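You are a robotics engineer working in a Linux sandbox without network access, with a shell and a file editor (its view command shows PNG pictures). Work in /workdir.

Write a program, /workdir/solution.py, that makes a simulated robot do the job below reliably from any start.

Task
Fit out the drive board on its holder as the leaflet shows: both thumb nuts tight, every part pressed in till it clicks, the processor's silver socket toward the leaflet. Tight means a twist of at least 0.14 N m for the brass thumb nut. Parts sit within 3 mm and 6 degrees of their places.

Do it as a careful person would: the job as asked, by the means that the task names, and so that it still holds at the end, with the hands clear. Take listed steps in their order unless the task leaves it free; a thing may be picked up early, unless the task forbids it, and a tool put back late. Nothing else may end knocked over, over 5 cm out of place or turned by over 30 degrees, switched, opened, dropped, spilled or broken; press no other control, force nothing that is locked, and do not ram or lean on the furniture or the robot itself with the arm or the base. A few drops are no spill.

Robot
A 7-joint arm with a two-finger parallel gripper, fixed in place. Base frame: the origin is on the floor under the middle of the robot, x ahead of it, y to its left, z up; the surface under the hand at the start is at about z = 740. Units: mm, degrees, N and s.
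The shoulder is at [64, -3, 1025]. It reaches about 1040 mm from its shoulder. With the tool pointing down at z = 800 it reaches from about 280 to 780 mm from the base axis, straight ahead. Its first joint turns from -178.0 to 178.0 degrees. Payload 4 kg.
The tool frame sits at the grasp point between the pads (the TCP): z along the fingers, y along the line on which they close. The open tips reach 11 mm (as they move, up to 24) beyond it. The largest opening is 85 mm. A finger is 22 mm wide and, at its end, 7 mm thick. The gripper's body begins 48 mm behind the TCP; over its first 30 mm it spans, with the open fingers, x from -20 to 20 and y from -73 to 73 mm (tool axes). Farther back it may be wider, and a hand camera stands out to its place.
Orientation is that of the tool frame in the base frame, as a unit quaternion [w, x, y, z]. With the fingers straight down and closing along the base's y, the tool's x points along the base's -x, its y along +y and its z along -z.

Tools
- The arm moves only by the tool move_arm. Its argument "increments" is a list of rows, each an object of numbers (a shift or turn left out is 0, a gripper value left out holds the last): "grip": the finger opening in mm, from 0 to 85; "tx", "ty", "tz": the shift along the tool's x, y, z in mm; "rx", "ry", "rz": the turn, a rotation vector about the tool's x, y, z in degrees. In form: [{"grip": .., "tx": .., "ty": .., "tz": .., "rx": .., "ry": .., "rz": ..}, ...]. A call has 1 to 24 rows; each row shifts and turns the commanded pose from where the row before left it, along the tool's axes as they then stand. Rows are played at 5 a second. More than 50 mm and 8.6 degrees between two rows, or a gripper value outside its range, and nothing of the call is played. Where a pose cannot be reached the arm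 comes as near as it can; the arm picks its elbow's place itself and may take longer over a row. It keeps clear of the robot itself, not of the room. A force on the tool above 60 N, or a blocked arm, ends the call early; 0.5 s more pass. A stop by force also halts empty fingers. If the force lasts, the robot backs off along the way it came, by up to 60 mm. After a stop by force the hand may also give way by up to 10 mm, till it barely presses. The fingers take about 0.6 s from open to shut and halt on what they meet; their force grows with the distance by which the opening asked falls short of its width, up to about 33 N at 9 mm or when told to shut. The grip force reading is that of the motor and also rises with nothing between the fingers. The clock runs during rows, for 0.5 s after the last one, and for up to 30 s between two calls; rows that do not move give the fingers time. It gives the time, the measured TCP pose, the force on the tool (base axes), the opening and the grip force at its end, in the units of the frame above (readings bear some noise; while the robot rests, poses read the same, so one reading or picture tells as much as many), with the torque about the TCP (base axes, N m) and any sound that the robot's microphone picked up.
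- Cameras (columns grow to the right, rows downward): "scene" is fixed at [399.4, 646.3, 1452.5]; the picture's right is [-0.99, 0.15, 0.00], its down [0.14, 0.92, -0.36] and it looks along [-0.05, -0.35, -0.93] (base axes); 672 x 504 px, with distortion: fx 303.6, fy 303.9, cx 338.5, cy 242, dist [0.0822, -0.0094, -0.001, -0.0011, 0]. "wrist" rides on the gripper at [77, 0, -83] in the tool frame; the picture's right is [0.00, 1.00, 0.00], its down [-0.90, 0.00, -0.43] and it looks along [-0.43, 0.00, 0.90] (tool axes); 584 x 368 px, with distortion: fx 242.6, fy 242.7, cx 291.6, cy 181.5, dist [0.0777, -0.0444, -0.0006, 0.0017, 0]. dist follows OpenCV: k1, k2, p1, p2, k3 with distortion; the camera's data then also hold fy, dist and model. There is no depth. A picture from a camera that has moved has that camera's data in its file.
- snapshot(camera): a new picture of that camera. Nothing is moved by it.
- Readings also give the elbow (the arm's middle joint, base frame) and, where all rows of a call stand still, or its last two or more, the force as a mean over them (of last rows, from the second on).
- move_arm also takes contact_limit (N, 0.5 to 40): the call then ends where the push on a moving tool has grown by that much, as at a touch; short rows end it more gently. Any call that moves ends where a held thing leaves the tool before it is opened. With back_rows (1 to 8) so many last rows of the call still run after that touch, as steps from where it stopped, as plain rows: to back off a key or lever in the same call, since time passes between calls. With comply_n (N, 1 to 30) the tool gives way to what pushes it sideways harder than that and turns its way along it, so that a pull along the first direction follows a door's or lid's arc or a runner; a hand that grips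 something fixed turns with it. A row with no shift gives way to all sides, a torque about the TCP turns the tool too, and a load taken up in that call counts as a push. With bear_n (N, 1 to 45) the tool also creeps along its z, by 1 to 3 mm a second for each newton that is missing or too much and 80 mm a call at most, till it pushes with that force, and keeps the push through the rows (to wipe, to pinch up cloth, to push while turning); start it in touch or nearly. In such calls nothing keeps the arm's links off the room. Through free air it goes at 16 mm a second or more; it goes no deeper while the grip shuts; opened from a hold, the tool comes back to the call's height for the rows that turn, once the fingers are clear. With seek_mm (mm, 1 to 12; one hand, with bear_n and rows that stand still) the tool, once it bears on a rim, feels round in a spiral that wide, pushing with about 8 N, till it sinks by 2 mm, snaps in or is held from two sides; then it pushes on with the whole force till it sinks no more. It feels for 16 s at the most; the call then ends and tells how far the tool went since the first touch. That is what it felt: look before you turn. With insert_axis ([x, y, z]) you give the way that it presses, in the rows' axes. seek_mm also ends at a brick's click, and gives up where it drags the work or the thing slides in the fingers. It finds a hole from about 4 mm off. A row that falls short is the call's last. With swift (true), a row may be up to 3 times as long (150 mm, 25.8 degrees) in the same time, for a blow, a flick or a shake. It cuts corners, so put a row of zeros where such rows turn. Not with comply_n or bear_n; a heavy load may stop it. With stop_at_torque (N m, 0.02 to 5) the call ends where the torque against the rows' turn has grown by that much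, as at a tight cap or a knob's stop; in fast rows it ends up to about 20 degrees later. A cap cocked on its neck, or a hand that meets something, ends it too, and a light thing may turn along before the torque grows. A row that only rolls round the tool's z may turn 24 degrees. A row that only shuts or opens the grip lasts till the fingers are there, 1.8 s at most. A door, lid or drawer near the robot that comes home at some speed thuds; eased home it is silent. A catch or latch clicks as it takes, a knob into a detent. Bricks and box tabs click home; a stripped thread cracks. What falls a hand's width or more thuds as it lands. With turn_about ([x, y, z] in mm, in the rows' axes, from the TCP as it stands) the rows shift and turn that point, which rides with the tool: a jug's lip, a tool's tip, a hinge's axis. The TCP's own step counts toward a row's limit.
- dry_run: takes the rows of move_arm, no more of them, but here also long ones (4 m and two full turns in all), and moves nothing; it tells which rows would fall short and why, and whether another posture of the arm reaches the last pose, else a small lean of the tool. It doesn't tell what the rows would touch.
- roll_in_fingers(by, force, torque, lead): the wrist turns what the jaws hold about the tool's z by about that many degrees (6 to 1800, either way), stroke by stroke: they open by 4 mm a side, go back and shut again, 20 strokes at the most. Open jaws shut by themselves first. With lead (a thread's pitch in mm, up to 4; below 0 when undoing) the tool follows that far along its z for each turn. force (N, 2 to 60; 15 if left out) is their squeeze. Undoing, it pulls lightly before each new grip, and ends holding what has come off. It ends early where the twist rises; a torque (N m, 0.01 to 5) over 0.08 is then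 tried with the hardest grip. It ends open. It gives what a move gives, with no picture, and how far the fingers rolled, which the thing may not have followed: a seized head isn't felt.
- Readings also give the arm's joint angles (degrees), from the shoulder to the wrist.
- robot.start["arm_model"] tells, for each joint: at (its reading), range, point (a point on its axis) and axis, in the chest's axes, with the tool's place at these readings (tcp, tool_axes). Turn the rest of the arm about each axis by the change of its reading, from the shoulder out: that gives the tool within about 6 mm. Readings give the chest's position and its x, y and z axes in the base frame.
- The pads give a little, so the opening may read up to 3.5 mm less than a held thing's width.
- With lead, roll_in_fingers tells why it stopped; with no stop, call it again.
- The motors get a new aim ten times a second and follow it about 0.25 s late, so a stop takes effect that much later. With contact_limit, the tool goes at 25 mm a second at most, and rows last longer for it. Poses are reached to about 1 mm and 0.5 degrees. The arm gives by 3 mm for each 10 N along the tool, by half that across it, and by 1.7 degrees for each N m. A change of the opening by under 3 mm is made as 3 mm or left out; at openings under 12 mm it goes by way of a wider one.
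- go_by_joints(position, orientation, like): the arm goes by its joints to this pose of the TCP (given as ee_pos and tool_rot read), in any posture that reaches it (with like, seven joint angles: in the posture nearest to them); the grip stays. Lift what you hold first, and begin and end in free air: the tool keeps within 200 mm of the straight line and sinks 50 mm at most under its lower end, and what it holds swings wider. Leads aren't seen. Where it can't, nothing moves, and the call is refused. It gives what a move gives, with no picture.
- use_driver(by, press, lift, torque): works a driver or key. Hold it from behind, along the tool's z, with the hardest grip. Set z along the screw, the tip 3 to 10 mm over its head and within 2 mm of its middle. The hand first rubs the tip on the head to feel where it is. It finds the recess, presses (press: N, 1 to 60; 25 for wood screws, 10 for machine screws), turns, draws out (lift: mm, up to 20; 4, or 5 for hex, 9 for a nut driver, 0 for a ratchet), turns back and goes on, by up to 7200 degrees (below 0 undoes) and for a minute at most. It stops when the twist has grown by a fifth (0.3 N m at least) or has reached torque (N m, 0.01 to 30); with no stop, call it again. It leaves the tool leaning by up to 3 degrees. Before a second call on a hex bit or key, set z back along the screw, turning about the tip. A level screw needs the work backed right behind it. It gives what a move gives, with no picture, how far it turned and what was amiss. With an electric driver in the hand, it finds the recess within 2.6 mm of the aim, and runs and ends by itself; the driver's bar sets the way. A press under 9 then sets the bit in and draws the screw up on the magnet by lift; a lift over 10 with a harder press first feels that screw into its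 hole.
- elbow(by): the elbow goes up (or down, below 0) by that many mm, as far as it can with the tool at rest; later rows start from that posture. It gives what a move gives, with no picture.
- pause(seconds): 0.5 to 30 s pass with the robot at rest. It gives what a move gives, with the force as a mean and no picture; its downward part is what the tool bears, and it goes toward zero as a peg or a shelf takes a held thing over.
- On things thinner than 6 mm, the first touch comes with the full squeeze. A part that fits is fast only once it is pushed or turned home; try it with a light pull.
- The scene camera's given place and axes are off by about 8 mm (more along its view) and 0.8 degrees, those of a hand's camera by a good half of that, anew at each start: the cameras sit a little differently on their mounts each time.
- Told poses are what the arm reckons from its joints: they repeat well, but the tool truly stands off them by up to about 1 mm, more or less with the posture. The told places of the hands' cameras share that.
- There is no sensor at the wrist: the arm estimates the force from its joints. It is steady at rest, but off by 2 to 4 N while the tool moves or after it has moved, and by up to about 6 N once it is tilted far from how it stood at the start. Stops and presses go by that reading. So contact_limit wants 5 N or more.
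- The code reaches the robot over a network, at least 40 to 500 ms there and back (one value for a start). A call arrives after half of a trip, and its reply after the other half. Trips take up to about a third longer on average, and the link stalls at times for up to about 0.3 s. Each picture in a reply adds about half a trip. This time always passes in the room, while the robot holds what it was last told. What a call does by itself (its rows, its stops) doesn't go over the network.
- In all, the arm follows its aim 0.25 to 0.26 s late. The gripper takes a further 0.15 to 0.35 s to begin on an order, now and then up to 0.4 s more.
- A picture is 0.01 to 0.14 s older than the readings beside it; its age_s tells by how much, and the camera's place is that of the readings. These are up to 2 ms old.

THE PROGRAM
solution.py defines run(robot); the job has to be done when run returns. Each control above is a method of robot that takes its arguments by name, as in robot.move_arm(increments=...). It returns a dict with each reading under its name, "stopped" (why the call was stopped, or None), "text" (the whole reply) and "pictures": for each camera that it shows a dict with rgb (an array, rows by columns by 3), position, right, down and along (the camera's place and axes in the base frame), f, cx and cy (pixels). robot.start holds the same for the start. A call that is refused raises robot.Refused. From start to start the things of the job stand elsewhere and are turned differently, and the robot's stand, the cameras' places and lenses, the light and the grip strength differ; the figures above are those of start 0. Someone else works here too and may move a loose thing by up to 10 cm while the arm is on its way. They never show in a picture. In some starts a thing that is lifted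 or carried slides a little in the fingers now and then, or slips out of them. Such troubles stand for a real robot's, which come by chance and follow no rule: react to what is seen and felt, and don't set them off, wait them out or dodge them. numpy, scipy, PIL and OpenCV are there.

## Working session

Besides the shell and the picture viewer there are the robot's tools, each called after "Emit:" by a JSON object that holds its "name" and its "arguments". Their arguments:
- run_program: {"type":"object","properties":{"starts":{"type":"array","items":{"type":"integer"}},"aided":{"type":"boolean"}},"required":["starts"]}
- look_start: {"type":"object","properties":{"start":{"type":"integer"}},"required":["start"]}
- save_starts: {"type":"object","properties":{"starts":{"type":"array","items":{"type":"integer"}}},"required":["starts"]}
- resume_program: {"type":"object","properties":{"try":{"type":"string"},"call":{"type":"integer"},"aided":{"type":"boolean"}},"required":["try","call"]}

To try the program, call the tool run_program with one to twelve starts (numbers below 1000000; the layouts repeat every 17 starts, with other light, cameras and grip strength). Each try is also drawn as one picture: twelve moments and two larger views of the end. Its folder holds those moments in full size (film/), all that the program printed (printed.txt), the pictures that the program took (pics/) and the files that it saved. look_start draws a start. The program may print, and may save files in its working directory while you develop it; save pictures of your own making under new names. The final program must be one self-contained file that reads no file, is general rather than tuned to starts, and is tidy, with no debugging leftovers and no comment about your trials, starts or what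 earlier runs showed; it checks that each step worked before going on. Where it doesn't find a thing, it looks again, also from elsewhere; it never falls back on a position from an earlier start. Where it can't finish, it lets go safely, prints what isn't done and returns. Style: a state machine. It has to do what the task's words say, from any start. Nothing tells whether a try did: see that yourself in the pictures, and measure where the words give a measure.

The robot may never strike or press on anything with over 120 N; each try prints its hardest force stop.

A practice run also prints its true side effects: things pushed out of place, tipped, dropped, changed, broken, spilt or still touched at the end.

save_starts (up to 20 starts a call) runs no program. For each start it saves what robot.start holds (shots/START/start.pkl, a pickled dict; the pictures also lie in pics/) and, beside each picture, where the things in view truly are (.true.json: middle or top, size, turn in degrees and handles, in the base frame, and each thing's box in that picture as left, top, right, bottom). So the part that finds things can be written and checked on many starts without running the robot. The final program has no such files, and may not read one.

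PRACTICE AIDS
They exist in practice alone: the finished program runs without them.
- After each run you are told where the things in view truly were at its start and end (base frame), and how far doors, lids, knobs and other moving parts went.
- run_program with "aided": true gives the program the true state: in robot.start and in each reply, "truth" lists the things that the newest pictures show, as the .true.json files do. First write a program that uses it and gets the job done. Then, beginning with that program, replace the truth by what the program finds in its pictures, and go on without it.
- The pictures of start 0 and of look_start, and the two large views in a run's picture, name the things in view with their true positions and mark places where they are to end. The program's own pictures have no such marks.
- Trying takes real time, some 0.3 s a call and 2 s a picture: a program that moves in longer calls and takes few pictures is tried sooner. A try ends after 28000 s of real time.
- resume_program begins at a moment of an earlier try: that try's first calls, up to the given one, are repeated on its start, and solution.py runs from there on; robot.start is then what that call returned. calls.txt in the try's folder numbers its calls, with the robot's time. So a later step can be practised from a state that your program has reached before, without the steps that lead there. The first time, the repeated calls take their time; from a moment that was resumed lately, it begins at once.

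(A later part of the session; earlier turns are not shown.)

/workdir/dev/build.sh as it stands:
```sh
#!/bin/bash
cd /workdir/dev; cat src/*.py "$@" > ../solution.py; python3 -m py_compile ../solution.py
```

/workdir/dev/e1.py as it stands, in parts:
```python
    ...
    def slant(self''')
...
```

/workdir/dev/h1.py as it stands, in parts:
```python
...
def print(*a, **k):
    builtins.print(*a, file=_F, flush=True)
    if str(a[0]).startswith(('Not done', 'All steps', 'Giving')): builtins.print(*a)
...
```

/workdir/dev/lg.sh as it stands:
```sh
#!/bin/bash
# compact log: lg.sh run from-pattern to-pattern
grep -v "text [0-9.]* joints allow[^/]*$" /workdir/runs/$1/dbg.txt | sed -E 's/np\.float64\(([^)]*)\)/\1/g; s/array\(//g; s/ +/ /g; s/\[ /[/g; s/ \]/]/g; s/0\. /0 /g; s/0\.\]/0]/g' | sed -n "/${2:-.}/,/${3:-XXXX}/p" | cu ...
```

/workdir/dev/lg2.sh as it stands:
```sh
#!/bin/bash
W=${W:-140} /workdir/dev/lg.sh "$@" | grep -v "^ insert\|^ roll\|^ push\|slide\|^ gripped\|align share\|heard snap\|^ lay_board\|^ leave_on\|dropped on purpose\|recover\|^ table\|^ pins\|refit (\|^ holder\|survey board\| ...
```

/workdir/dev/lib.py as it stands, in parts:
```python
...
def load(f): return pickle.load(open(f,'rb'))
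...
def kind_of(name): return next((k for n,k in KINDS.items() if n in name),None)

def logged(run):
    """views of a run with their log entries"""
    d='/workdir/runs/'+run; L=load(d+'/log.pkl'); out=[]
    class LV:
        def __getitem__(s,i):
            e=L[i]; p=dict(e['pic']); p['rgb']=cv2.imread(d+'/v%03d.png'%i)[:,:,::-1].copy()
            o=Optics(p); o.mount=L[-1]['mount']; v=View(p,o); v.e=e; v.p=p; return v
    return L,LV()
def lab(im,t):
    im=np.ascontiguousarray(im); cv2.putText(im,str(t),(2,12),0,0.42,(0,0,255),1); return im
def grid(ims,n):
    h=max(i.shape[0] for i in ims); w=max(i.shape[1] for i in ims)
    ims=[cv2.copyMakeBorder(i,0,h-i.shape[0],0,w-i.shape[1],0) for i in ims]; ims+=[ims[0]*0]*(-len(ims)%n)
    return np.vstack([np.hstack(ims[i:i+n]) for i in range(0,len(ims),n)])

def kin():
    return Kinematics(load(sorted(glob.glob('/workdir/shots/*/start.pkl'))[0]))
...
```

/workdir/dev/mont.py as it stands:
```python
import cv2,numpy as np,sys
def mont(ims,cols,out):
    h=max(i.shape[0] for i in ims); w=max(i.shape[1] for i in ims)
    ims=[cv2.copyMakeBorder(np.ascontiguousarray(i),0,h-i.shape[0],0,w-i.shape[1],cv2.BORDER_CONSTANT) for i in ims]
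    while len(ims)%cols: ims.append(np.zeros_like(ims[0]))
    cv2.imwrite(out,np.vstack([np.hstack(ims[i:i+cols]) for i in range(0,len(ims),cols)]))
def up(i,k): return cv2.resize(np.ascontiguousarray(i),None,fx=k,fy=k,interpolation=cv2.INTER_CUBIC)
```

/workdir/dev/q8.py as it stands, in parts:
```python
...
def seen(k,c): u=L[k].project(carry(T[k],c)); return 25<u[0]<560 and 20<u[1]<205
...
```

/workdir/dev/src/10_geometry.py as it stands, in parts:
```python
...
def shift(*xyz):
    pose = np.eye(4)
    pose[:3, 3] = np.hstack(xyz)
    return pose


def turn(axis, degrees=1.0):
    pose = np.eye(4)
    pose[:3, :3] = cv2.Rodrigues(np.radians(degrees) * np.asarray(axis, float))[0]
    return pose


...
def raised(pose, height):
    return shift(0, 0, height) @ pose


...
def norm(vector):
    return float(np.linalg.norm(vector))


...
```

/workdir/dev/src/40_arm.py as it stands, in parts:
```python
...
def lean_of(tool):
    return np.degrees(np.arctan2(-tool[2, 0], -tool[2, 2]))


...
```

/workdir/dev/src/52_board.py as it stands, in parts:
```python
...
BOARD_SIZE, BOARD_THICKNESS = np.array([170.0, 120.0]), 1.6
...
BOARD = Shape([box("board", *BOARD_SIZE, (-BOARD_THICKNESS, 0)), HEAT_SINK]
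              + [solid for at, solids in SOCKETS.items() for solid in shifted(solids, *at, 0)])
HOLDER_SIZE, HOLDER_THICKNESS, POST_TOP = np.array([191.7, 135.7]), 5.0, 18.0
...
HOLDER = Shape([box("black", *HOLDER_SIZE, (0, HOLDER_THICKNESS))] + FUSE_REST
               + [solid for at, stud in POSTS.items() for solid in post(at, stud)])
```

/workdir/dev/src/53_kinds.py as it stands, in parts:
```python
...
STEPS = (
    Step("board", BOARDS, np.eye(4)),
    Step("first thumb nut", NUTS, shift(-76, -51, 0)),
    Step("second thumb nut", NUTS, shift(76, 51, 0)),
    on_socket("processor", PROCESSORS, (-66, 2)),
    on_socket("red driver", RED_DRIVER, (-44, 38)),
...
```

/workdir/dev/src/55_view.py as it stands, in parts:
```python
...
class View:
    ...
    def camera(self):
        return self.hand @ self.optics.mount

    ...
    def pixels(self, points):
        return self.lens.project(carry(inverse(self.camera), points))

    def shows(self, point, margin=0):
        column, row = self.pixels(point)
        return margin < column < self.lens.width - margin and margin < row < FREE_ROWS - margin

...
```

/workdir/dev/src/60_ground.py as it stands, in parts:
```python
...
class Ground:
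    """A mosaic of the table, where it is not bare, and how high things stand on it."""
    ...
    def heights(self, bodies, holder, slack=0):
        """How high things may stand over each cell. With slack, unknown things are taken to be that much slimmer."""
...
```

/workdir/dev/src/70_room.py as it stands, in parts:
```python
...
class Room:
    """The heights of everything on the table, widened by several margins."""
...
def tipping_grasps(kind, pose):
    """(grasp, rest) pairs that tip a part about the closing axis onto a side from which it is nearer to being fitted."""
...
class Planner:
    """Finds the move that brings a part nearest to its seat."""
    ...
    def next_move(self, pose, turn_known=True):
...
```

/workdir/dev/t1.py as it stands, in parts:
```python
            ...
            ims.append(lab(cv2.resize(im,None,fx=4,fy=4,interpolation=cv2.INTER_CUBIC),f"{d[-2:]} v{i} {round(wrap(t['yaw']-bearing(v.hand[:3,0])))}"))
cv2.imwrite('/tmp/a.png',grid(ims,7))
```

```bash
cd /workdir/runs; for r in 039_start54 046_start57 046_start58 046_start59; do echo == $r; grep -n "text.*out of reach" $r/dbg.txt | cut -c1-170 | head -8; done; grep -n "short\|text" 046_start61/dbg.txt | tail -22 | cut -c1-190; grep -h "^   roll" 046_start5*/dbg.txt | cut -c1-100 | head -20; ls 046_start61/pics | tail -3
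```

```text
== 039_start54
61:   text 1014.4 out of reach, approached as far as the arm can: row 2 (row 2: joint 7 at its end (1 is at the shoulder); short by 0.0 mm and 7.0 degrees)
64:   text 1016.5 out of reach, approached as far as the arm can: row 1 (row 1: joint 7 at its end (1 is at the shoulder); short by 10.0 mm and 0.0 degrees)
67:   text 1018.5 out of reach, approached as far as the arm can: row 1 (row 1: joint 7 at its end (1 is at the shoulder); short by 11.0 mm and 1.0 degrees)
70:   text 1020.4 out of reach, approached as far as the arm can: row 1 (row 1: joint 7 at its end (1 is at the shoulder); short by 16.0 mm and 0.0 degrees)
73:   text 1021.4 out of reach, approached as far as the arm can: row 1 (row 1: joint 7 at its end (1 is at the shoulder); short by 5.0 mm and 5.0 degrees)
76:   text 1023.2 out of reach, approached as far as the arm can: row 1 (row 1: joint 7 at its end (1 is at the shoulder); short by 20.0 mm and 0.0 degrees)
79:   text 1025.4 out of reach, approached as far as the arm can: row 1 (row 1: joint 7 at its end (1 is at the shoulder); short by 19.0 mm and 0.0 degrees)
82:   text 1027.6 out of reach, approached as far as the arm can: row 1 (row 1: joint 7 at its end (1 is at the shoulder); short by 20.0 mm and 0.0 degrees)
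== 046_start57
67:   text 599.2 out of reach, approached as far as the arm can: row 9 (row 9: joint 7 at its end (1 is at the shoulder); short by 9.0 mm and 3.0 degrees)
== 046_start58
83:   text 685.6 out of reach, approached as far as the arm can: row 5 (row 5: joint 6, 7 at its end (1 is at the shoulder); short by 1.0 mm and 3.0 degrees)
90:   text 721.0 out of reach, approached as far as the arm can: row 5 (row 5: joint 6, 7 at its end (1 is at the shoulder); short by 1.0 mm and 3.0 degrees)
97:   text 754.9 out of reach, approached as far as the arm can: row 6 (row 6: joint 6, 7 at its end (1 is at the shoulder); short by 2.0 mm and 5.0 degrees)
104:   text 793.6 out of reach, approached as far as the arm can: row 6 (row 6: joint 6, 7 at its end (1 is at the shoulder); short by 2.0 mm and 5.0 degrees)
107:   text 817.8 out of reach, approached as far as the arm can: row 14 (row 14: joint 6, 7 at its end (1 is at the shoulder); short by 9.0 mm and 3.0 degrees)
== 046_start59
125:   text 950.7 out of reach, approached as far as the arm can: row 11 (row 11: joint 6, 7 at its end (1 is at the shoulder); short by 18.0 mm and 5.0 degrees)
128:   text 952.5 out of reach, approached as far as the arm can: row 1 (row 1: joint 6, 7 at its end (1 is at the shoulder); short by 11.0 mm and 0.0 degrees)
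480:   text 3085.7 out of reach, approached as far as the arm can: row 14 (row 14: joint 2, 7 at its end (1 is at the shoulder); short by 2.0 mm and 4.0 degrees) / the fo
502:   text 3131.2 out of reach, approached as far as the arm can: row 14 (row 14: joint 7 at its end (1 is at the shoulder); short by 2.0 mm and 4.0 degrees) / the forea
524:   text 3177.1 out of reach, approached as far as the arm can: row 16 (row 16: joint 2, 7 at its end (1 is at the shoulder); short by 3.0 mm and 4.0 degrees) / the fo
564:   text 3260.2 out of reach, approached as far as the arm can: row 2 (row 2: joint 7 at its end (1 is at the shoulder); short by 1.0 mm and 6.0 degrees) / stops so fa
568:   text 3262.2 out of reach, approached as far as the arm can: row 1 (row 1: joint 7 at its end (1 is at the shoulder); short by 10.0 mm and 0.0 degrees) / stops so f
686:   text 3525.7 out of reach, approached as far as the arm can: row 12 (row 12: joint 6, 7 at its end (1 is at the shoulder); short by 3.0 mm and 2.0 degrees) / stops 
133:   short 1064.5 [ 1.69  0.46 -7.62  0.04  0.09 -0.14] [615.05  87.83 810.72] [-14.6, 50.4, -35.1, 85.7, 27.0, 46.7, 32.4] [  4.96  44.66   0.    86.7  -10.63  43.75  61.15]
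134:   short 1066.0 [ 1.65  0.69 -7.22 -0.12  0.4  -0.21] [615.25  87.73 810.32] [-14.7, 50.4, -35.1, 86.0, 27.0, 46.1, 32.5] [  4.86  44.57   0.    87.07 -10.98  43.2   61.6 ]
135:Interrupted: the arm fell short of a pose
137:   short 1071.0 [-0.89  3.74  5.03 -0.97 -0.06  0.3 ] [617.55  85.63 797.82] [-13.6, 51.0, -33.4, 86.6, 27.8, 44.1, 31.3] [  5.12  45.67   0.    87.54 -10.06  41.1   60.36]
138:   short 1073.0 [-0.85 -0.82  3.42  0.24 -0.31  0.14] [613.55  87.83 799.42] [-13.9, 51.2, -34.0, 86.1, 27.0, 45.5, 32.0] [  5.09  45.73   0.    86.96 -10.52  42.8   60.83]
139:Interrupted: the arm fell short of a pose
141:   short 1077.8 [-2.84 -0.51  5.33  0.34 -0.92 -0.26] [576.35 239.73 908.52] [16.1, 43.5, -16.9, 69.5, 11.7, 69.3, -32.5] [ 24.52  42.09   0.    70.17  -0.74  68.44 -23.9 ]
146:   text 1122.3 out of reach, approached as far as the arm can: row 21 (row 21: joint 6, 7 at its end (1 is at the shoulder); short by 3.0 mm and 5.0 degrees)
153:   text 1163.2 out of reach, approached as far as the arm can: row 21 (row 21: joint 6, 7 at its end (1 is at the shoulder); short by 3.0 mm and 5.0 degrees)
160:   text 1204.8 out of reach, approached as far as the arm can: row 21 (row 21: joint 6, 7 at its end (1 is at the shoulder); short by 3.0 mm and 5.0 degrees)
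163:   text 1219.7 out of reach, approached as far as the arm can: row 22 (row 22: joint 6, 7 at its end (1 is at the shoulder); short by 3.0 mm and 4.0 degrees)
168:   text 1253.9 out of reach, approached as far as the arm can: row 10 (row 10: joint 7 at its end (1 is at the shoulder); short by 8.0 mm and 6.0 degrees)
171:   text 1256.1 out of reach, approached as far as the arm can: row 1 (row 1: joint 7 at its end (1 is at the shoulder); short by 10.0 mm and 0.0 degrees)
177:   text 1327.6 stopped in row 15: the held thing left the tool; the commanded pose is now the measured one
267:   text 2194.0 stopped in row 20: the held thing left the tool; the commanded pose is now the measured one
297:   text 2392.6 stopped in row 1: the force on the tool changed by as much as was asked; the commanded pose now lies on the row's line, as far along as the tool got
362:   text 2815.7 stopped in row 1: the force on the tool changed by as much as was asked; the commanded pose now lies on the row's line, as far along as the tool got
395:   text 3008.1 stopped in row 24: the held thing left the tool; the commanded pose is now the measured one
458:   short 3443.4 [-0.48  2.44  2.06  0.34  0.8  -2.29] [610.87 331.97 816.92] [57.3, 80.6, 94.1, 58.9, 95.5, -97.6, -175.5] [ 31.12  56.73   0.    57.53   0.11  64.87 -28.88]
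459:   text 3444.4 out of reach, approached as far as the arm can: row 1 (row 1: joint 7 at its end (1 is at the shoulder); short by 3.0 mm and 2.0 degrees)
462:   text 3446.8 out of reach, approached as far as the arm can: row 1 (row 1: joint 7 at its end (1 is at the shoulder); short by 10.0 mm and 1.0 degrees)
474:   text 3534.6 stopped in row 1: the force on the tool changed by as much as was asked; the commanded pose now lies on the row's line, as far along as the tool got
   roll (360, 15, 0.25) 360.0 False  [33.6, -99.5] [(771.0, 153.0)]
   roll (360, 15, 0.25) 360.0 False  [31.6, -106.9] [(771.0, -143.0)]
   roll (360, 15, 0.25) 360.0 False  [16.1, -117.9] [(771.0, 13.0)]
   roll (360, 15, 0.25) 360.0 False  [26.1, -107.3] [(771.0, 53.0)]
   roll (360, 15, 0.25) 360.0 False  [27.7, -107.1] [(771.0, 117.0)]
   roll (360, 15, 0.25) 360.0 False  [25.3, -113.0] [(771.0, 140.0)]
   roll (360, 15, 0.25) 360.0 False  [10.2, -119.5] [(771.0, 176.0)]
   roll (360, 15, 0.25) 360.0 False  [0.1, -124.9] [(771.0, -95.0)]
   roll (360, 15, 0.25) 360.0 False  [23.4, -110.0] [(771.0, 17.0)]
   roll (360, 15, 0.25) 360.0 False  [29.6, -104.0] [(771.0, 164.0)]
   roll (360, 15, 0.25) 360.0 False  [32.9, -97.6] [(771.0, -162.0)]
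   roll (360, 15, 0.25) 360.0 False  [35.8, -94.7] [(771.0, 108.0)]
   roll (360, 15, 0.25) 360.0 False  [33.4, -101.7] [(771.0, -35.0)]
996_wrist.png
999_wrist.json
999_wrist.png
```

```bash
cd /workdir/dev; sed -n 76,110p ../runs/046_start58/dbg.txt | cut -c1-260; grep -n " 68[0-9]\.[0-9] s\| 67[0-9]\.[0-9] s" ../runs/046_start58/calls.txt; python3 -c "
from lib import *
s=load(sorted(glob.glob('/workdir/shots/*/start.pkl'))[0]); print(s['arm_model']['range'])"
```

```text
[642] plan red driver: put c10 w20.3 lean -0>-0 from [520.25 -48.13] to [456.86 -36.6 ]
   v69 refit (array([-0.01, -0.16,  0.06, -0.58,  0.  , -0.13]), 'err [-1.17  0.85  0.38] yaw -11.0 tilt 103') flaw 0.37
   gripped 20.5 39 [-0.26  0.    0.26  0.   -0.23  0.  ]
   v70 want red driver at [461.03 -41.31]: ('red driver', np.float64(0.33), 'up', array([-0.97,  0.  , -0.22]))
[674] plan red driver: put c15 w20.3 lean 44>-59 from [457.43 -37.18] to [ 540. -120.]
   v72 refit (array([ 0.01,  0.03, -0.06,  0.02,  0.  ,  0.  ]), 'err [-0.48  0.45  0.38] yaw -48.0 tilt 103') flaw 0.24
   gripped 20.5 38 [-0.46  0.    0.48  0.   -0.06  0.  ]
   text 685.6 out of reach, approached as far as the arm can: row 5 (row 5: joint 6, 7 at its end (1 is at the shoulder); short by 1.0 mm and 3.0 degrees)
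Interrupted: a pose is out of reach
[686 v73] recover red driver
   v73 want red driver at [461.18 -40.84]: ('red driver', np.float64(0.34), 'up', array([-0.97,  0.  , -0.22]))
[709] plan red driver: put c15 w20.3 lean 44>-59 from [457.74 -36.93] to [ 540. -120.]
   v75 refit (array([ 0.01, -0.02, -0.05, -0.01,  0.  , -0.  ]), 'err [-1.22  0.64  0.38] yaw -48.0 tilt 103') flaw 0.26
   gripped 20.5 38 [0.38 0.   0.35 0.   0.04 0.  ]
   text 721.0 out of reach, approached as far as the arm can: row 5 (row 5: joint 6, 7 at its end (1 is at the shoulder); short by 1.0 mm and 3.0 degrees)
Interrupted: a pose is out of reach
[721 v76] recover red driver
   v76 want red driver at [460.3  -41.13]: ('red driver', np.float64(0.34), 'up', array([-0.97,  0.  , -0.22]))
[743] plan red driver: put c15 w20.3 lean 44>-59 from [456.89 -37.07] to [ 540. -120.]
   v78 refit (array([ 0.  ,  0.17, -0.02, -0.53,  0.  , -0.12]), 'err [-0.85  0.66  0.38] yaw -48.0 tilt 103') flaw 0.24
   gripped 20.5 39 [ 0.42  0.    0.43  0.   -0.08  0.  ]
   text 754.9 out of reach, approached as far as the arm can: row 6 (row 6: joint 6, 7 at its end (1 is at the shoulder); short by 2.0 mm and 5.0 degrees)
Interrupted: a pose is out of reach
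[755 v79] recover red driver
   v79 want red driver at [460.65 -41.2 ]: ('red driver', np.float64(0.34), 'up', array([-0.97,  0.  , -0.22]))
[778] plan red driver: put c15 w20.3 lean 44>-59 from [457.14 -36.97] to [ 540. -120.]
   v81 refit (array([ 0.01, -0.02, -0.05, -0.1 ,  0.  , -0.02]), 'err [-0.8   0.62  0.38] yaw -48.0 tilt 103') flaw 0.27
   gripped 20.5 39 [-0.22  0.   -0.31  0.    0.33  0.  ]
   text 793.6 out of reach, approached as far as the arm can: row 6 (row 6: joint 6, 7 at its end (1 is at the shoulder); short by 2.0 mm and 5.0 degrees)
Interrupted: a pose is out of reach
Fitted: red driver
   text 817.8 out of reach, approached as far as the arm can: row 14 (row 14: joint 6, 7 at its end (1 is at the shoulder); short by 9.0 mm and 3.0 degrees)
Interrupted: a pose is out of reach
[818 v85] recover purple driver
   v85 stray (1.36, array([ 3.29,  1.71, 21.58]), 'tilt', 164, 'err [161.     3.22  34.34] yaw 67.0 tilt 103') 11s
279:279 674.0 s move_arm
280:280 674.2 s snapshot
281:281 677.7 s move_arm
282:282 677.9 s snapshot
283:283 679.9 s move_arm
284:284 681.5 s move_arm
285:285 682.8 s move_arm
286:286 683.9 s move_arm
287:287 685.6 s move_arm
288:288 686.5 s move_arm
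289:289 688.4 s move_arm
[[-175.0, 175.0], [-126.0, 126.0], [-175.0, 175.0], [2.0, 145.0], [-175.0, 175.0], [-117.0, 117.0], [-175.0, 175.0]]
```

```bash
cd /workdir/dev; cat > o_exp.py <<'EOF'

def run(robot):
    np.set_printoptions(suppress=True, precision=1)
    import pickle
    s = dict(robot.start)
    print({k: v for k, v in s.items() if k in ('joint angles', 'elbow', 'ee_pos', 'tool_rot')})
    def show(tag, r): print(tag, r['t'], r['joint angles'], r['elbow'], r['ee_pos'], r['stopped'], [l for l in r['text'].split('\n') if 'elbow' in l or 'reach' in l])
    R = Rotation.from_quat([*s['tool_rot'][1:], s['tool_rot'][0]]).as_matrix()
    up = R.T @ Z
    rows = [dict(zip(('tx', 'ty', 'tz'), (up * 20).tolist()))]
    show('up', robot.move_arm(increments=rows))
    show('elbow', robot.elbow(by=200))
    show('elbow', robot.elbow(by=200))
    for i in range(8): show('up', robot.move_arm(increments=rows))
    show('elbow', robot.elbow(by=200))
EOF
./build.sh o_exp.py
```

```text
(no output)
```

Emit:
{"name": "resume_program", "arguments": {"try": "046_start58", "call": 286, "aided": true}}

```text
start 58: the program ran to its end; ended at 695 s after 12 calls; force stops 0; side effects: db driver x is still touched; picture: runs/047_start58/film.png
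truly, at the start (base frame, mm): green drive board middle [530.0, 345.0, 754.0], turned -40.0 degrees; brass thumb nut middle [672.0, 322.0, 747.0], turned -98.0 degrees; brass thumb nut middle [648.0, -93.0, 747.0], turned -34.0 degrees; blue processor module middle [476.0, -54.0, 747.0], turned -1.0 degrees; red motor driver middle [526.0, -50.0, 747.0], turned -11.0 degrees; purple motor driver middle [409.0, 90.0, 747.0], turned 67.0 degrees; white motor driver middle [359.0, -96.0, 747.0], turned -120.0 degrees; orange relay middle [677.0, 82.0, 748.0], turned -124.0 degrees; round buzzer middle [562.0, -190.0, 749.0], turned -167.0 degrees; yellow fuse middle [603.0, -173.0, 742.0], turned -145.0 degrees; green terminal block middle [741.0, -88.0, 746.0], turned 56.0 degrees; green terminal block middle [367.0, -26.0, 746.0], turned 51.0 degrees; grey speed knob middle [418.0, 142.0, 748.0], turned 65.0 degrees; grey fuse stand middle [690.0, 20.0, 744.0], turned -90.0 degrees
truly, at the end (base frame, mm): green drive board middle [570.0, 96.0, 772.0], turned -90.0 degrees; brass thumb nut middle [601.0, -61.0, 747.0], turned 153.0 degrees; brass thumb nut middle [519.0, 171.0, 771.0], turned -162.0 degrees; blue processor module middle [447.0, 85.0, 747.0], turned 165.0 degrees; red motor driver middle [458.0, -42.0, 906.0], turned -47.0 degrees; purple motor driver middle [409.0, 90.0, 747.0], turned 67.0 degrees; white motor driver middle [359.0, -96.0, 747.0], turned -120.0 degrees; orange relay middle [677.0, 82.0, 748.0], turned -124.0 degrees; round buzzer middle [562.0, -190.0, 749.0], turned -167.0 degrees; green terminal block middle [741.0, -88.0, 746.0], turned 56.0 degrees; green terminal block middle [367.0, -26.0, 746.0], turned 51.0 degrees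; grey speed knob middle [418.0, 142.0, 748.0], turned 65.0 degrees; small gripper middle [515.0, -255.0, 801.0], turned -90.0 degrees; wooden gripper stand middle [515.0, -255.0, 786.0], turned -90.0 degrees; grey fuse stand middle [690.0, 20.0, 744.0], turned -90.0 degrees; servo controller middle [605.0, -255.0, 751.0], turned -90.0 degrees
truly, parts that move: flat brown box lid flap turns from 90 (shut) to 0 (open) degrees: 0 at the start, 0 to 0 on the way, 0 at the end; flat brown box right lid wing turns from 90 (shut) to 0 (open) degrees: 0 at the start, 0 to 0 on the way, 0 at the end; flat brown box lid turns from 90 (shut) to 0 (open) degrees: 0 at the start, 0 to 0 on the way, 0 at the end
{'ee_pos': [472.3, -53.7, 765.6], 'tool_rot': [-0.152, 0.847, -0.377, -0.343], 'joint angles': [4.2, 74.3, 55.6, 73.6, 124.7, -106.9, -170.7], 'elbow': [465.9, 21.8, 1133.1]}
up 684.8 [4.6, 72.3, 56.3, 73.8, 125.9, -108.4, -171.1] [462.0, 24.2, 1147.9] [473.0, -52.8, 786.9] None ['elbow: [462.0, 24.2, 1147.9]']
elbow 686.1 [1.2, 68.8, 47.1, 73.7, 131.6, -103.3, -175.1] [454.3, 0.9, 1172.9] [472.4, -53.5, 786.1] None ['elbow: [454.3, 0.9, 1172.9]', 'out of reach, approached as far as the arm can: row 1']
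elbow 687.1 [1.2, 68.8, 47.1, 73.7, 131.6, -103.3, -175.1] [453.9, 1.1, 1172.0] [472.3, -53.5, 786.1] None ['elbow: [453.9, 1.1, 1172.0]', 'out of reach, approached as far as the arm can: row 1']
up 688.0 [1.5, 67.0, 47.8, 73.6, 132.5, -104.9, -175.6] [449.2, 3.1, 1185.0] [472.8, -53.2, 806.0] None ['elbow: [449.2, 3.1, 1185.0]']
up 688.9 [2.3, 65.6, 50.0, 73.6, 132.5, -107.3, -175.4] [445.1, 8.1, 1193.9] [472.8, -53.7, 826.2] None ['elbow: [445.1, 8.1, 1193.9]']
up 689.8 [2.9, 64.4, 52.0, 73.4, 132.6, -109.7, -175.3] [441.9, 12.0, 1201.9] [472.5, -54.1, 845.9] None ['elbow: [441.9, 12.0, 1201.9]']
up 690.7 [3.6, 63.1, 53.7, 73.0, 132.8, -112.0, -175.4] [437.2, 15.9, 1210.9] [472.5, -52.8, 866.6] None ['elbow: [437.2, 15.9, 1210.9]']
up 691.6 [4.2, 62.1, 55.8, 72.1, 132.7, -114.6, -175.4] [434.0, 19.1, 1217.1] [473.0, -53.3, 885.5] None ['elbow: [434.0, 19.1, 1217.1]']
up 692.5 [4.7, 61.1, 57.9, 71.4, 132.7, -117.2, -175.4] [430.2, 22.0, 1223.9] [473.0, -52.9, 906.3] None ['elbow: [430.2, 22.0, 1223.9]']
up 693.4 [4.8, 59.9, 58.2, 71.7, 133.2, -117.5, -175.1] [426.0, 22.9, 1231.1] [471.3, -53.8, 915.5] None ['elbow: [426.0, 22.9, 1231.1]', 'out of reach, approached as far as the arm can: row 1 (row 1: joint 6, 7 at its end (1 is at the shoulder); short by 11.0 mm and 0.0 degrees)']
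up 694.3 [5.1, 59.0, 58.5, 71.9, 134.0, -117.9, -174.8] [423.0, 24.0, 1237.0] [468.5, -54.1, 923.9] None ['elbow: [423.0, 24.0, 1237.0]', 'out of reach, approached as far as the arm can: row 1 (row 1: joint 6, 7 at its end (1 is at the shoulder); short by 11.0 mm and 0.0 degrees)']
elbow 695.3 [5.1, 59.0, 58.5, 71.9, 134.0, -117.9, -174.8] [423.0, 24.0, 1237.0] [468.6, -53.9, 924.2] None ['elbow: [423.0, 24.0, 1237.0]', 'out of reach, approached as far as the arm can: row 1']
```

```bash
cd /workdir/dev; cat > t30.py <<'EOF'
from lib import *
for run in ('046_start61','046_start60'):
    L,V=logged(run); H=L[-1]['holder']; seen={}
    for i,e in enumerate(L):
        for t in e['truth'] or []:
            if kind_of(t['name']) is None or 'camera' in t['name'] or 'button' in t['name']:
                c=np.array(t['centre'])
                if t['name'] not in seen or norm(seen[t['name']]-c)>5:
                    print(run,i,e['name'],round(e['t']),t['name'],(c-[*H[:2,3],740]).round(),t.get('size')); seen[t['name']]=c
EOF
python3 t30.py 2>&1 | cut -c1-150 | head -60; sed -n 470,520p ../runs/046_start61/dbg.txt | sed -E 's/np\.float64\(([^)]*)\)/\1/g' | cut -c1-100 | head -50
```

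```text
046_start61 0 look_over_table 16 green drive board [-199.  159.   14.] [170.0, 120.0, 28.0]
046_start61 1 look_over_table 20 small gripper [ -55. -349.   61.] [22.0, 57.0, 119.0]
046_start61 1 look_over_table 20 board leaflet [309.   1. 133.] [420.0, 193.0, 265.0]
046_start61 2 look_over_table 24 wooden gripper stand [ -55. -349.   46.] [60.0, 40.0, 93.0]
046_start61 2 look_over_table 24 servo controller [  35. -349.   11.] [60.0, 46.0, 23.0]
046_start61 3 look_over_table 29 arm battery [ 115. -359.   13.] [50.0, 34.0, 26.0]
046_start61 6 look_over_table 40 flat brown box lid flap [-95. 753.   1.] None
046_start61 6 look_over_table 40 flat brown box right lid wing [-198.  853.    1.] None
046_start61 8 look_over_table 49 wrist servo [ -66. -439.   32.] [74.0, 36.0, 65.0]
046_start61 23 find_board 150 green drive board [-7. 19. 35.] [170.0, 120.0, 28.0]
046_start61 26 align 170 green drive board [ 0.  1. 67.] [170.0, 120.0, 28.0]
046_start61 27 lay_board 185 green drive board [-1.  1. 32.] [170.0, 120.0, 28.0]
046_start61 133 examine 1415 white camera [   5. -451.   13.] [24.0, 24.0, 26.0]
046_start61 136 examine 1444 red stop button [  70. -449.   13.] [30.0, 30.0, 26.0]
046_start61 390 examine 3859 wooden gripper stand [  16. -351.   35.] [60.0, 40.0, 93.0]
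046_start61 390 examine 3859 small gripper [  42. -349.   37.] [22.0, 57.0, 119.0]
046_start60 0 look_over_table 15 green drive board [-63. 236.  14.] [170.0, 120.0, 28.0]
046_start60 1 look_over_table 19 small gripper [ -53. -350.   61.] [22.0, 57.0, 119.0]
046_start60 1 look_over_table 19 wooden gripper stand [ -53. -350.   46.] [60.0, 40.0, 93.0]
046_start60 2 look_over_table 23 wrist servo [ -64. -440.   32.] [74.0, 36.0, 65.0]
046_start60 3 look_over_table 27 arm battery [ 117. -360.   13.] [50.0, 34.0, 26.0]
046_start60 3 look_over_table 27 servo controller [  37. -350.   11.] [60.0, 46.0, 23.0]
046_start60 4 look_over_table 30 board leaflet [300. -57. 133.] [420.0, 193.0, 265.0]
046_start60 23 find_board 145 green drive board [-17.  84.  36.] [170.0, 120.0, 28.0]
046_start60 26 align 164 green drive board [ 2. -0. 67.] [170.0, 120.0, 28.0]
046_start60 27 lay_board 175 green drive board [ 1. -0. 32.] [170.0, 120.0, 28.0]
046_start60 271 examine 2496 white camera [   7. -452.   13.] [24.0, 24.0, 26.0]
046_start60 294 examine 2600 red stop button [  72. -450.   13.] [30.0, 30.0, 26.0]
Interrupted: dropped on purpose
[3501 v338] recover knob
   v338 stray (0.36, array([56.16, 39.89, 13.4 ]), 'tilt', 65, 'err [-0.35 -2.08 -0.03] yaw 71.0 til
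   retrieval (10, 18.8, 'lean', 15, 'side', -0.17)
   text 3534.6 stopped in row 1: the force on the tool changed by as much as was asked; the commande
Interrupted: stopped in row 1: the force on the tool changed by as much as was asked; the commanded 
[3535 v341] recover knob
   v341 stray (0.82, array([58.99, 19.31, 15.32]), 'tilt', 19, 'err [-21.92  -5.94   2.91] yaw 78.0 
   v347 want knob at [718.53 238.35]: ('white driver', 1.18, 'up', array([-0.97,  0.  , -0.22]))
   v348 want knob at [ 547.05 -292.97]: ('white driver', 1.28, 'up', array([-0.97,  0.  , -0.22]))
   v349 want knob at [ 645.36 -190.22]: ('terminal block', 1.32, 'up', array([ 0., -1.,  0.]))
   v350 want knob at [ 621.41 -307.31]: ('white driver', 0.93, 'up', array([-0.97,  0.  , -0.22]))
   v351 want knob at [ 665.51 -196.77]: ('terminal block', 1.08, 'up', array([ 0., -1.,  0.]))
   v352 want knob at [ 581.55 -198.08]: ('thumb nut', 1.02, 'up', array([0., 0., 1.]))
   v353 want knob at [ 573.62 -232.56]: ('white driver', 1.35, 'up', array([-0.97,  0.  , -0.22]))
   v354 want knob at [ 585.2  -217.65]: ('white driver', 1.34, 'up', array([-0.97,  0.  , -0.22]))
   v355 want knob at [ 568.4  -187.73]: ('knob', 1.1, 'up', array([0., 0., 1.]))
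   v356 want knob at [ 577.12 -199.8 ]: ('thumb nut', 1.24, 'up', array([0., 0., 1.]))
   v357 want knob at [ 582.04 -217.04]: ('white driver', 1.35, 'up', array([-0.97,  0.  , -0.22]))
   v358 want knob at [ 562.14 -218.33]: ('white driver', 1.22, 'up', array([-0.97,  0.  , -0.22]))
   v359 want knob at [ 564. -190.]: ('relay', 1.2, 'up', array([-1.,  0.,  0.]))
   v360 want knob at [ 649.3  -203.56]: ('white driver', 1.35, 'up', array([-0.97,  0.  , -0.22]))
   v361 want knob at [ 560.04 -221.73]: ('thumb nut', 1.49, 'up', array([0., 0., 1.]))
   v362 want knob at [ 579.87 -197.21]: ('thumb nut', 1.14, 'up', array([0., 0., 1.]))
   v375 want knob at [416.64 101.59]: ('purple driver', 0.33, 'up', array([-0.97,  0.  , -0.22]))
   v376 want knob at [718.82 239.12]: ('white driver', 1.17, 'up', array([-0.97,  0.  , -0.22]))
   v377 want knob at [ 621.84 -307.01]: ('white driver', 0.93, 'up', array([-0.97,  0.  , -0.22]))
   v378 want knob at [ 581.26 -204.73]: ('thumb nut', 1.14, 'up', array([0., 0., 1.]))
   v379 want knob at [ 560.64 -222.  ]: ('relay', 1.35, 'up', array([-1.,  0.,  0.]))
   v380 want knob at [ 572.66 -189.9 ]: ('relay', 1.24, 'up', array([-1.,  0.,  0.]))
   v381 want knob at [ 582.11 -229.83]: ('processor', 1.09, 'up', array([0., 0., 1.]))
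   v382 want knob at [847.28 -19.66]: ('terminal block', 1.03, 'up', array([ 0., -1.,  0.]))
   v383 want knob at [ 564.   -221.95]: ('relay', 1.45, 'up', array([-1.,  0.,  0.]))
   v384 want knob at [ 579.68 -194.83]: ('relay', 1.22, 'up', array([-1.,  0.,  0.]))
   v386 want knob at [ 557.91 -191.38]: ('relay', 1.26, 'up', array([-1.,  0.,  0.]))
   v387 want knob at [ 689.99 -306.37]: ('relay', 0.97, 'up', array([-1.,  0.,  0.]))
   v388 want knob at [ 645.53 -223.44]: ('terminal block', 1.31, 'up', array([ 0., -1.,  0.]))
   v389 want knob at [ 554.32 -301.71]: ('white driver', 1.23, 'up', array([-0.97,  0.  , -0.22]))
   v390 want knob at [ 649.75 -188.79]: ('terminal block', 1.05, 'up', array([ 0., -1.,  0.]))
   v400 want knob at [731.58 237.8 ]: ('white driver', 1.19, 'up', array([-0.97,  0.  , -0.22]))
   v401 want knob at [416.83 101.97]: ('purple driver', 0.32, 'up', array([-0.97,  0.  , -0.22]))
   v402 want knob at [ 621.46 -307.  ]: ('white driver', 0.91, 'up', array([-0.97,  0.  , -0.22]))
   v403 want knob at [ 600.43 -213.39]: ('thumb nut', 1.31, 'up', array([0., 0., 1.]))
   v404 want knob at [ 633.48 -196.71]: ('terminal block', 1.12, 'up', array([ 0., -1.,  0.]))
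   v405 want knob at [848.07 -20.09]: ('terminal block', 1.24, 'up', array([ 0., -1.,  0.]))
   v406 want knob at [ 670.9  -188.44]: ('terminal block', 0.77, 'up', array([ 0., -1.,  0.]))
   v407 want knob at [ 640.86 -223.88]: ('white driver', 1.29, 'up', array([-0.97,  0.  , -0.22]))
   v408 want knob at [ 705.1  -208.67]: ('processor', 1.28, 'up', array([0., 0., 1.]))
   v409 want knob at [ 643.04 -189.  ]: ('terminal block', 1.0, 'up', array([ 0., -1.,  0.]))
   v410 want knob at [847.66  53.7 ]: ('processor', 0.84, 'up', array([0., 0., 1.]))
```

```bash
cd /workdir/dev; cat > t31.py <<'EOF'
from lib import *
ims=[]
def crops(run,name,first,n=3):
    L,V=logged(run); k=0
    for i in range(first,len(L)):
        T=[t for t in L[i]['truth'] or [] if name in t['name'] and t['centre'][2]<755 and t['tilt']>20]
        if not T: continue
        v=V[i]; t=T[0]; c=np.array(t['centre'])
        if not v.shows(c,10): continue
        u=v.pixels(c).round().astype(int)
        cut=lambda a: cv2.copyMakeBorder(np.ascontiguousarray(a),40,40,40,40,0)[u[1]:u[1]+80,u[0]:u[0]+80]
        im=np.vstack([cut(v.p['rgb'][:,:,::-1]),cut(np.dstack([v.busy*255]*3).astype(np.uint8))])
        d=v.camera[:3,3]-c
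        ims.append(lab(cv2.resize(im,None,fx=1.6,fy=1.6,interpolation=cv2.INTER_CUBIC),f"{run[9:]} v{i} {norm(d):.0f} {d[2]/norm(d):.2f}")); k+=1
        if k==n: break
crops('046_start54','knob',256);crops('046_start56','knob',277);crops('046_start58','knob',265);crops('046_start60','knob',258);crops('046_start62','knob',240)
crops('046_start59','knob',313);crops('046_start51','nut',45);crops('046_start61','white motor',122,9)
cv2.imwrite('/tmp/a.png',grid(ims,10))
EOF
python3 t31.py; ./lg2.sh 046_start51 "DROP second" "Fitted: second" | cut -c1-110 | head -12; ./lg2.sh 046_start56 "DROP second" "Fitted: second" | cut -c1-110 | head -8
```

```text
DROP second terminal block
 v279 stray (1.27, [43.86, 36.09, 6.72]), 'tilt', 34, 'err [81.4 -75.38 -6.54] yaw 90.0 tilt 0') 9s
 v285 want terminal block at [465.13 125.85]: ('terminal block', 0.14, 'up', [0., -1., 0]))
 second [0.13, 0.44] [0 -1. 0] err [0.87 0.5 0] yaw 20.0 tilt 90
[2800] plan second terminal block: put c11 w20.7 lean 44>-46 from [463.77 129.39] to [440 200]
 v289 want terminal block at [440.67 199.88]: ('terminal block', 0.13, 'up', [0., 0., 1.]))
[2835] plan second terminal block: FIT c-0 w11.9 lean -0>-0 from [440.58 199.91] to [526.29 191.43]
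Fitted: second terminal block
DROP second thumb nut
 heard thud, thud 410.0
 v48 stray (1.25, [6.1 , 15.84, 14.21]), 'tilt', 27, 'err [64.81 -81.59 2.78] yaw 17.0 tilt 0') 7s
 v54 want thumb nut at [514.75 378.59]: ('white driver', 0.36, 'up', [-0.97, 0 , -0.22]))
 v55 want thumb nut at [517.24 241.83]: ('relay', 0.22, 'up', [-1., 0., 0]))
 v56 want thumb nut at [720.68 247.67]: ('red driver', 0.32, 'up', [-0.97, 0 , -0.22]))
 v57 want thumb nut at [476.04 133.]: ('processor', 0.47, 'up', [0., 0., 1.]))
 v58 want thumb nut at [645.81 9.43]: ('purple driver', 0.39, 'up', [-0.97, 0 , -0.22]))
```

View /tmp/a.png

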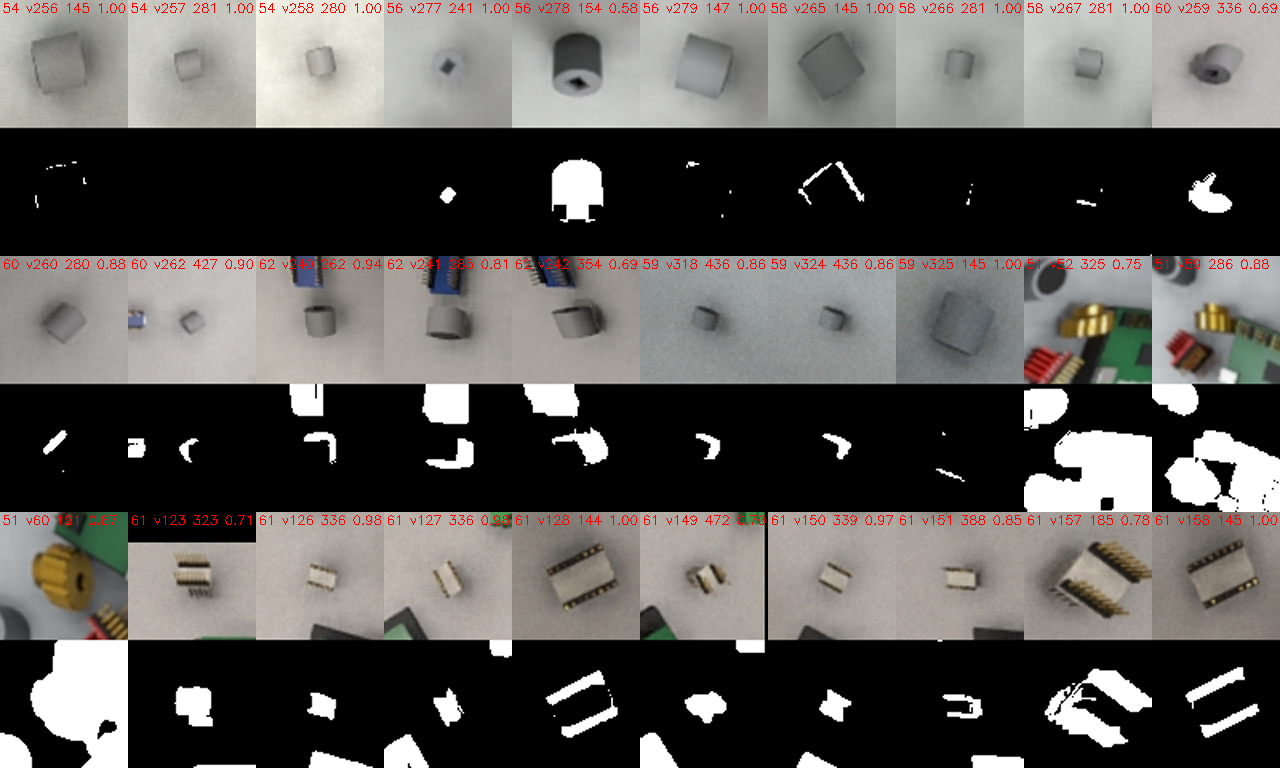

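```bash
cd /workdir/dev; cat > t32.py <<'EOF'
from lib import *
K=kin(); g=Ground(); g.clutter[:]=False
H=shift(620,195,740)@turn(Z,-90); B=raised(H,POST_TOP+BOARD_THICKNESS)
room=Room(K,g,g.heights([(HOLDER,H),(BOARD,B)],H))
for st in STEPS[1:]:
    k=st.kind
    if st.name.startswith(('second','purple','white')): continue
    for r in k.rests:
        pose=shift(480,60,740)@turn(Z,40)@r; out=[]
        tg=list(tipping_grasps(k,pose))
        for n in range(5):
            t0=time.time(); m=Planner(room,k,B@st.seat,H).next_move(pose)
            if m is None: out.append('NONE'); break
            a,b=m.part@m.grasp.tool,m.goal@m.grasp.tool
            out.append(f"{'FIT' if m.to_seat else 'put'} c{m.cost:.0f} w{m.grasp.width} {lean_of(a):.0f}>{lean_of(b):.0f} s{k.slant(m.goal):.0f}")
            if m.to_seat: break
            pose=m.goal
        print(k.name,'slant %.0f'%k.slant(r),len(tg),out)
EOF
OMP_NUM_THREADS=1 python3 t32.py
```

```text
thumb nut slant 0 0 ['FIT c-3 w21 -0>-0 s0']
thumb nut slant 50 2 ['put c1 w20.7 25>-25 s0', 'FIT c-3 w21 -0>-0 s0']
thumb nut slant 90 4 ['put c14 w20.7 20>-20 s50', 'put c0 w20.7 -25>25 s0', 'FIT c-3 w21 -0>-0 s0']
thumb nut slant 180 0 ['NONE']
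processor slant 0 0 ['FIT c0 w17.8 -0>-0 s0']
processor slant 82 2 ['put c13 w44.2 41>-41 s0', 'FIT c0 w17.8 -0>-0 s0']
processor slant 82 2 ['put c12 w44.2 41>-41 s0', 'FIT c0 w17.8 -0>-0 s0']
processor slant 180 0 ['NONE']
red driver slant 103 2 ['put c10 w20.3 -0>-0 s103', 'put c15 w20.3 44>-59 s0', 'FIT c2 w10 -0>-0 s0']
red driver slant 0 0 ['FIT c2 w10 -0>-0 s0']
red driver slant 105 2 ['put c14 w15.2 44>-61 s0', 'FIT c2 w10 -0>-0 s0']
red driver slant 180 8 ['put c33 w15.2 37>-38 s105', 'put c13 w15.2 44>-61 s0', 'FIT c2 w10 -0>-0 s0']
buzzer slant 0 0 ['FIT c-1 w17 -0>-0 s0']
buzzer slant 90 2 ['put c6 w16.8 -0>-0 s90', 'put c9 w16.8 44>-46 s0', 'FIT c-1 w17 -0>-0 s0']
buzzer slant 180 2 ['put c37 w16.8 44>-46 s90', 'put c8 w16.8 44>-46 s0', 'FIT c-1 w17 -0>-0 s0']
relay slant 90 2 ['put c6 w18.8 -0>-0 s90', 'put c8 w18.8 44>-46 s0', 'FIT c-2 w18.8 -0>-0 s0']
relay slant 0 0 ['FIT c-1 w18.8 -0>-0 s0']
relay slant 90 2 ['put c7 w15.3 44>-46 s0', 'FIT c-2 w18.8 -0>-0 s0']
relay slant 180 8 ['put c33 w15.3 44>-46 s90', 'put c6 w15.3 44>-46 s0', 'FIT c-2 w18.8 -0>-0 s0']
fuse slant 0 0 ['FIT c4 w18.8 37>-53 s90']
fuse slant 90 4 ['put c28 w19.1 44>-46 s0', 'FIT c-1 w18.8 42>-48 s90']
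fuse slant 90 0 ['NONE']
terminal block slant 90 2 ['put c10 w20.7 44>-46 s0', 'FIT c-1 w11.9 -0>-0 s0']
terminal block slant 0 0 ['FIT c-1 w11.9 -0>-0 s0']
terminal block slant 90 2 ['put c5 w12.0 -0>-0 s90', 'put c7 w12.0 44>-46 s0', 'FIT c-1 w11.9 -0>-0 s0']
terminal block slant 180 8 ['put c36 w12.0 44>-46 s90', 'put c6 w12.0 44>-46 s0', 'FIT c-1 w11.9 -0>-0 s0']
knob slant 0 0 ['FIT c-2 w18.7 -0>-0 s0']
knob slant 90 2 ['put c8 w18.5 -0>-0 s90', 'put c10 w18.5 44>-46 s0', 'FIT c-2 w18.7 -0>-0 s0']
knob slant 180 8 ['put c35 w18.5 44>-46 s90', 'put c9 w18.5 44>-46 s0', 'FIT c-2 w18.7 -0>-0 s0']
```

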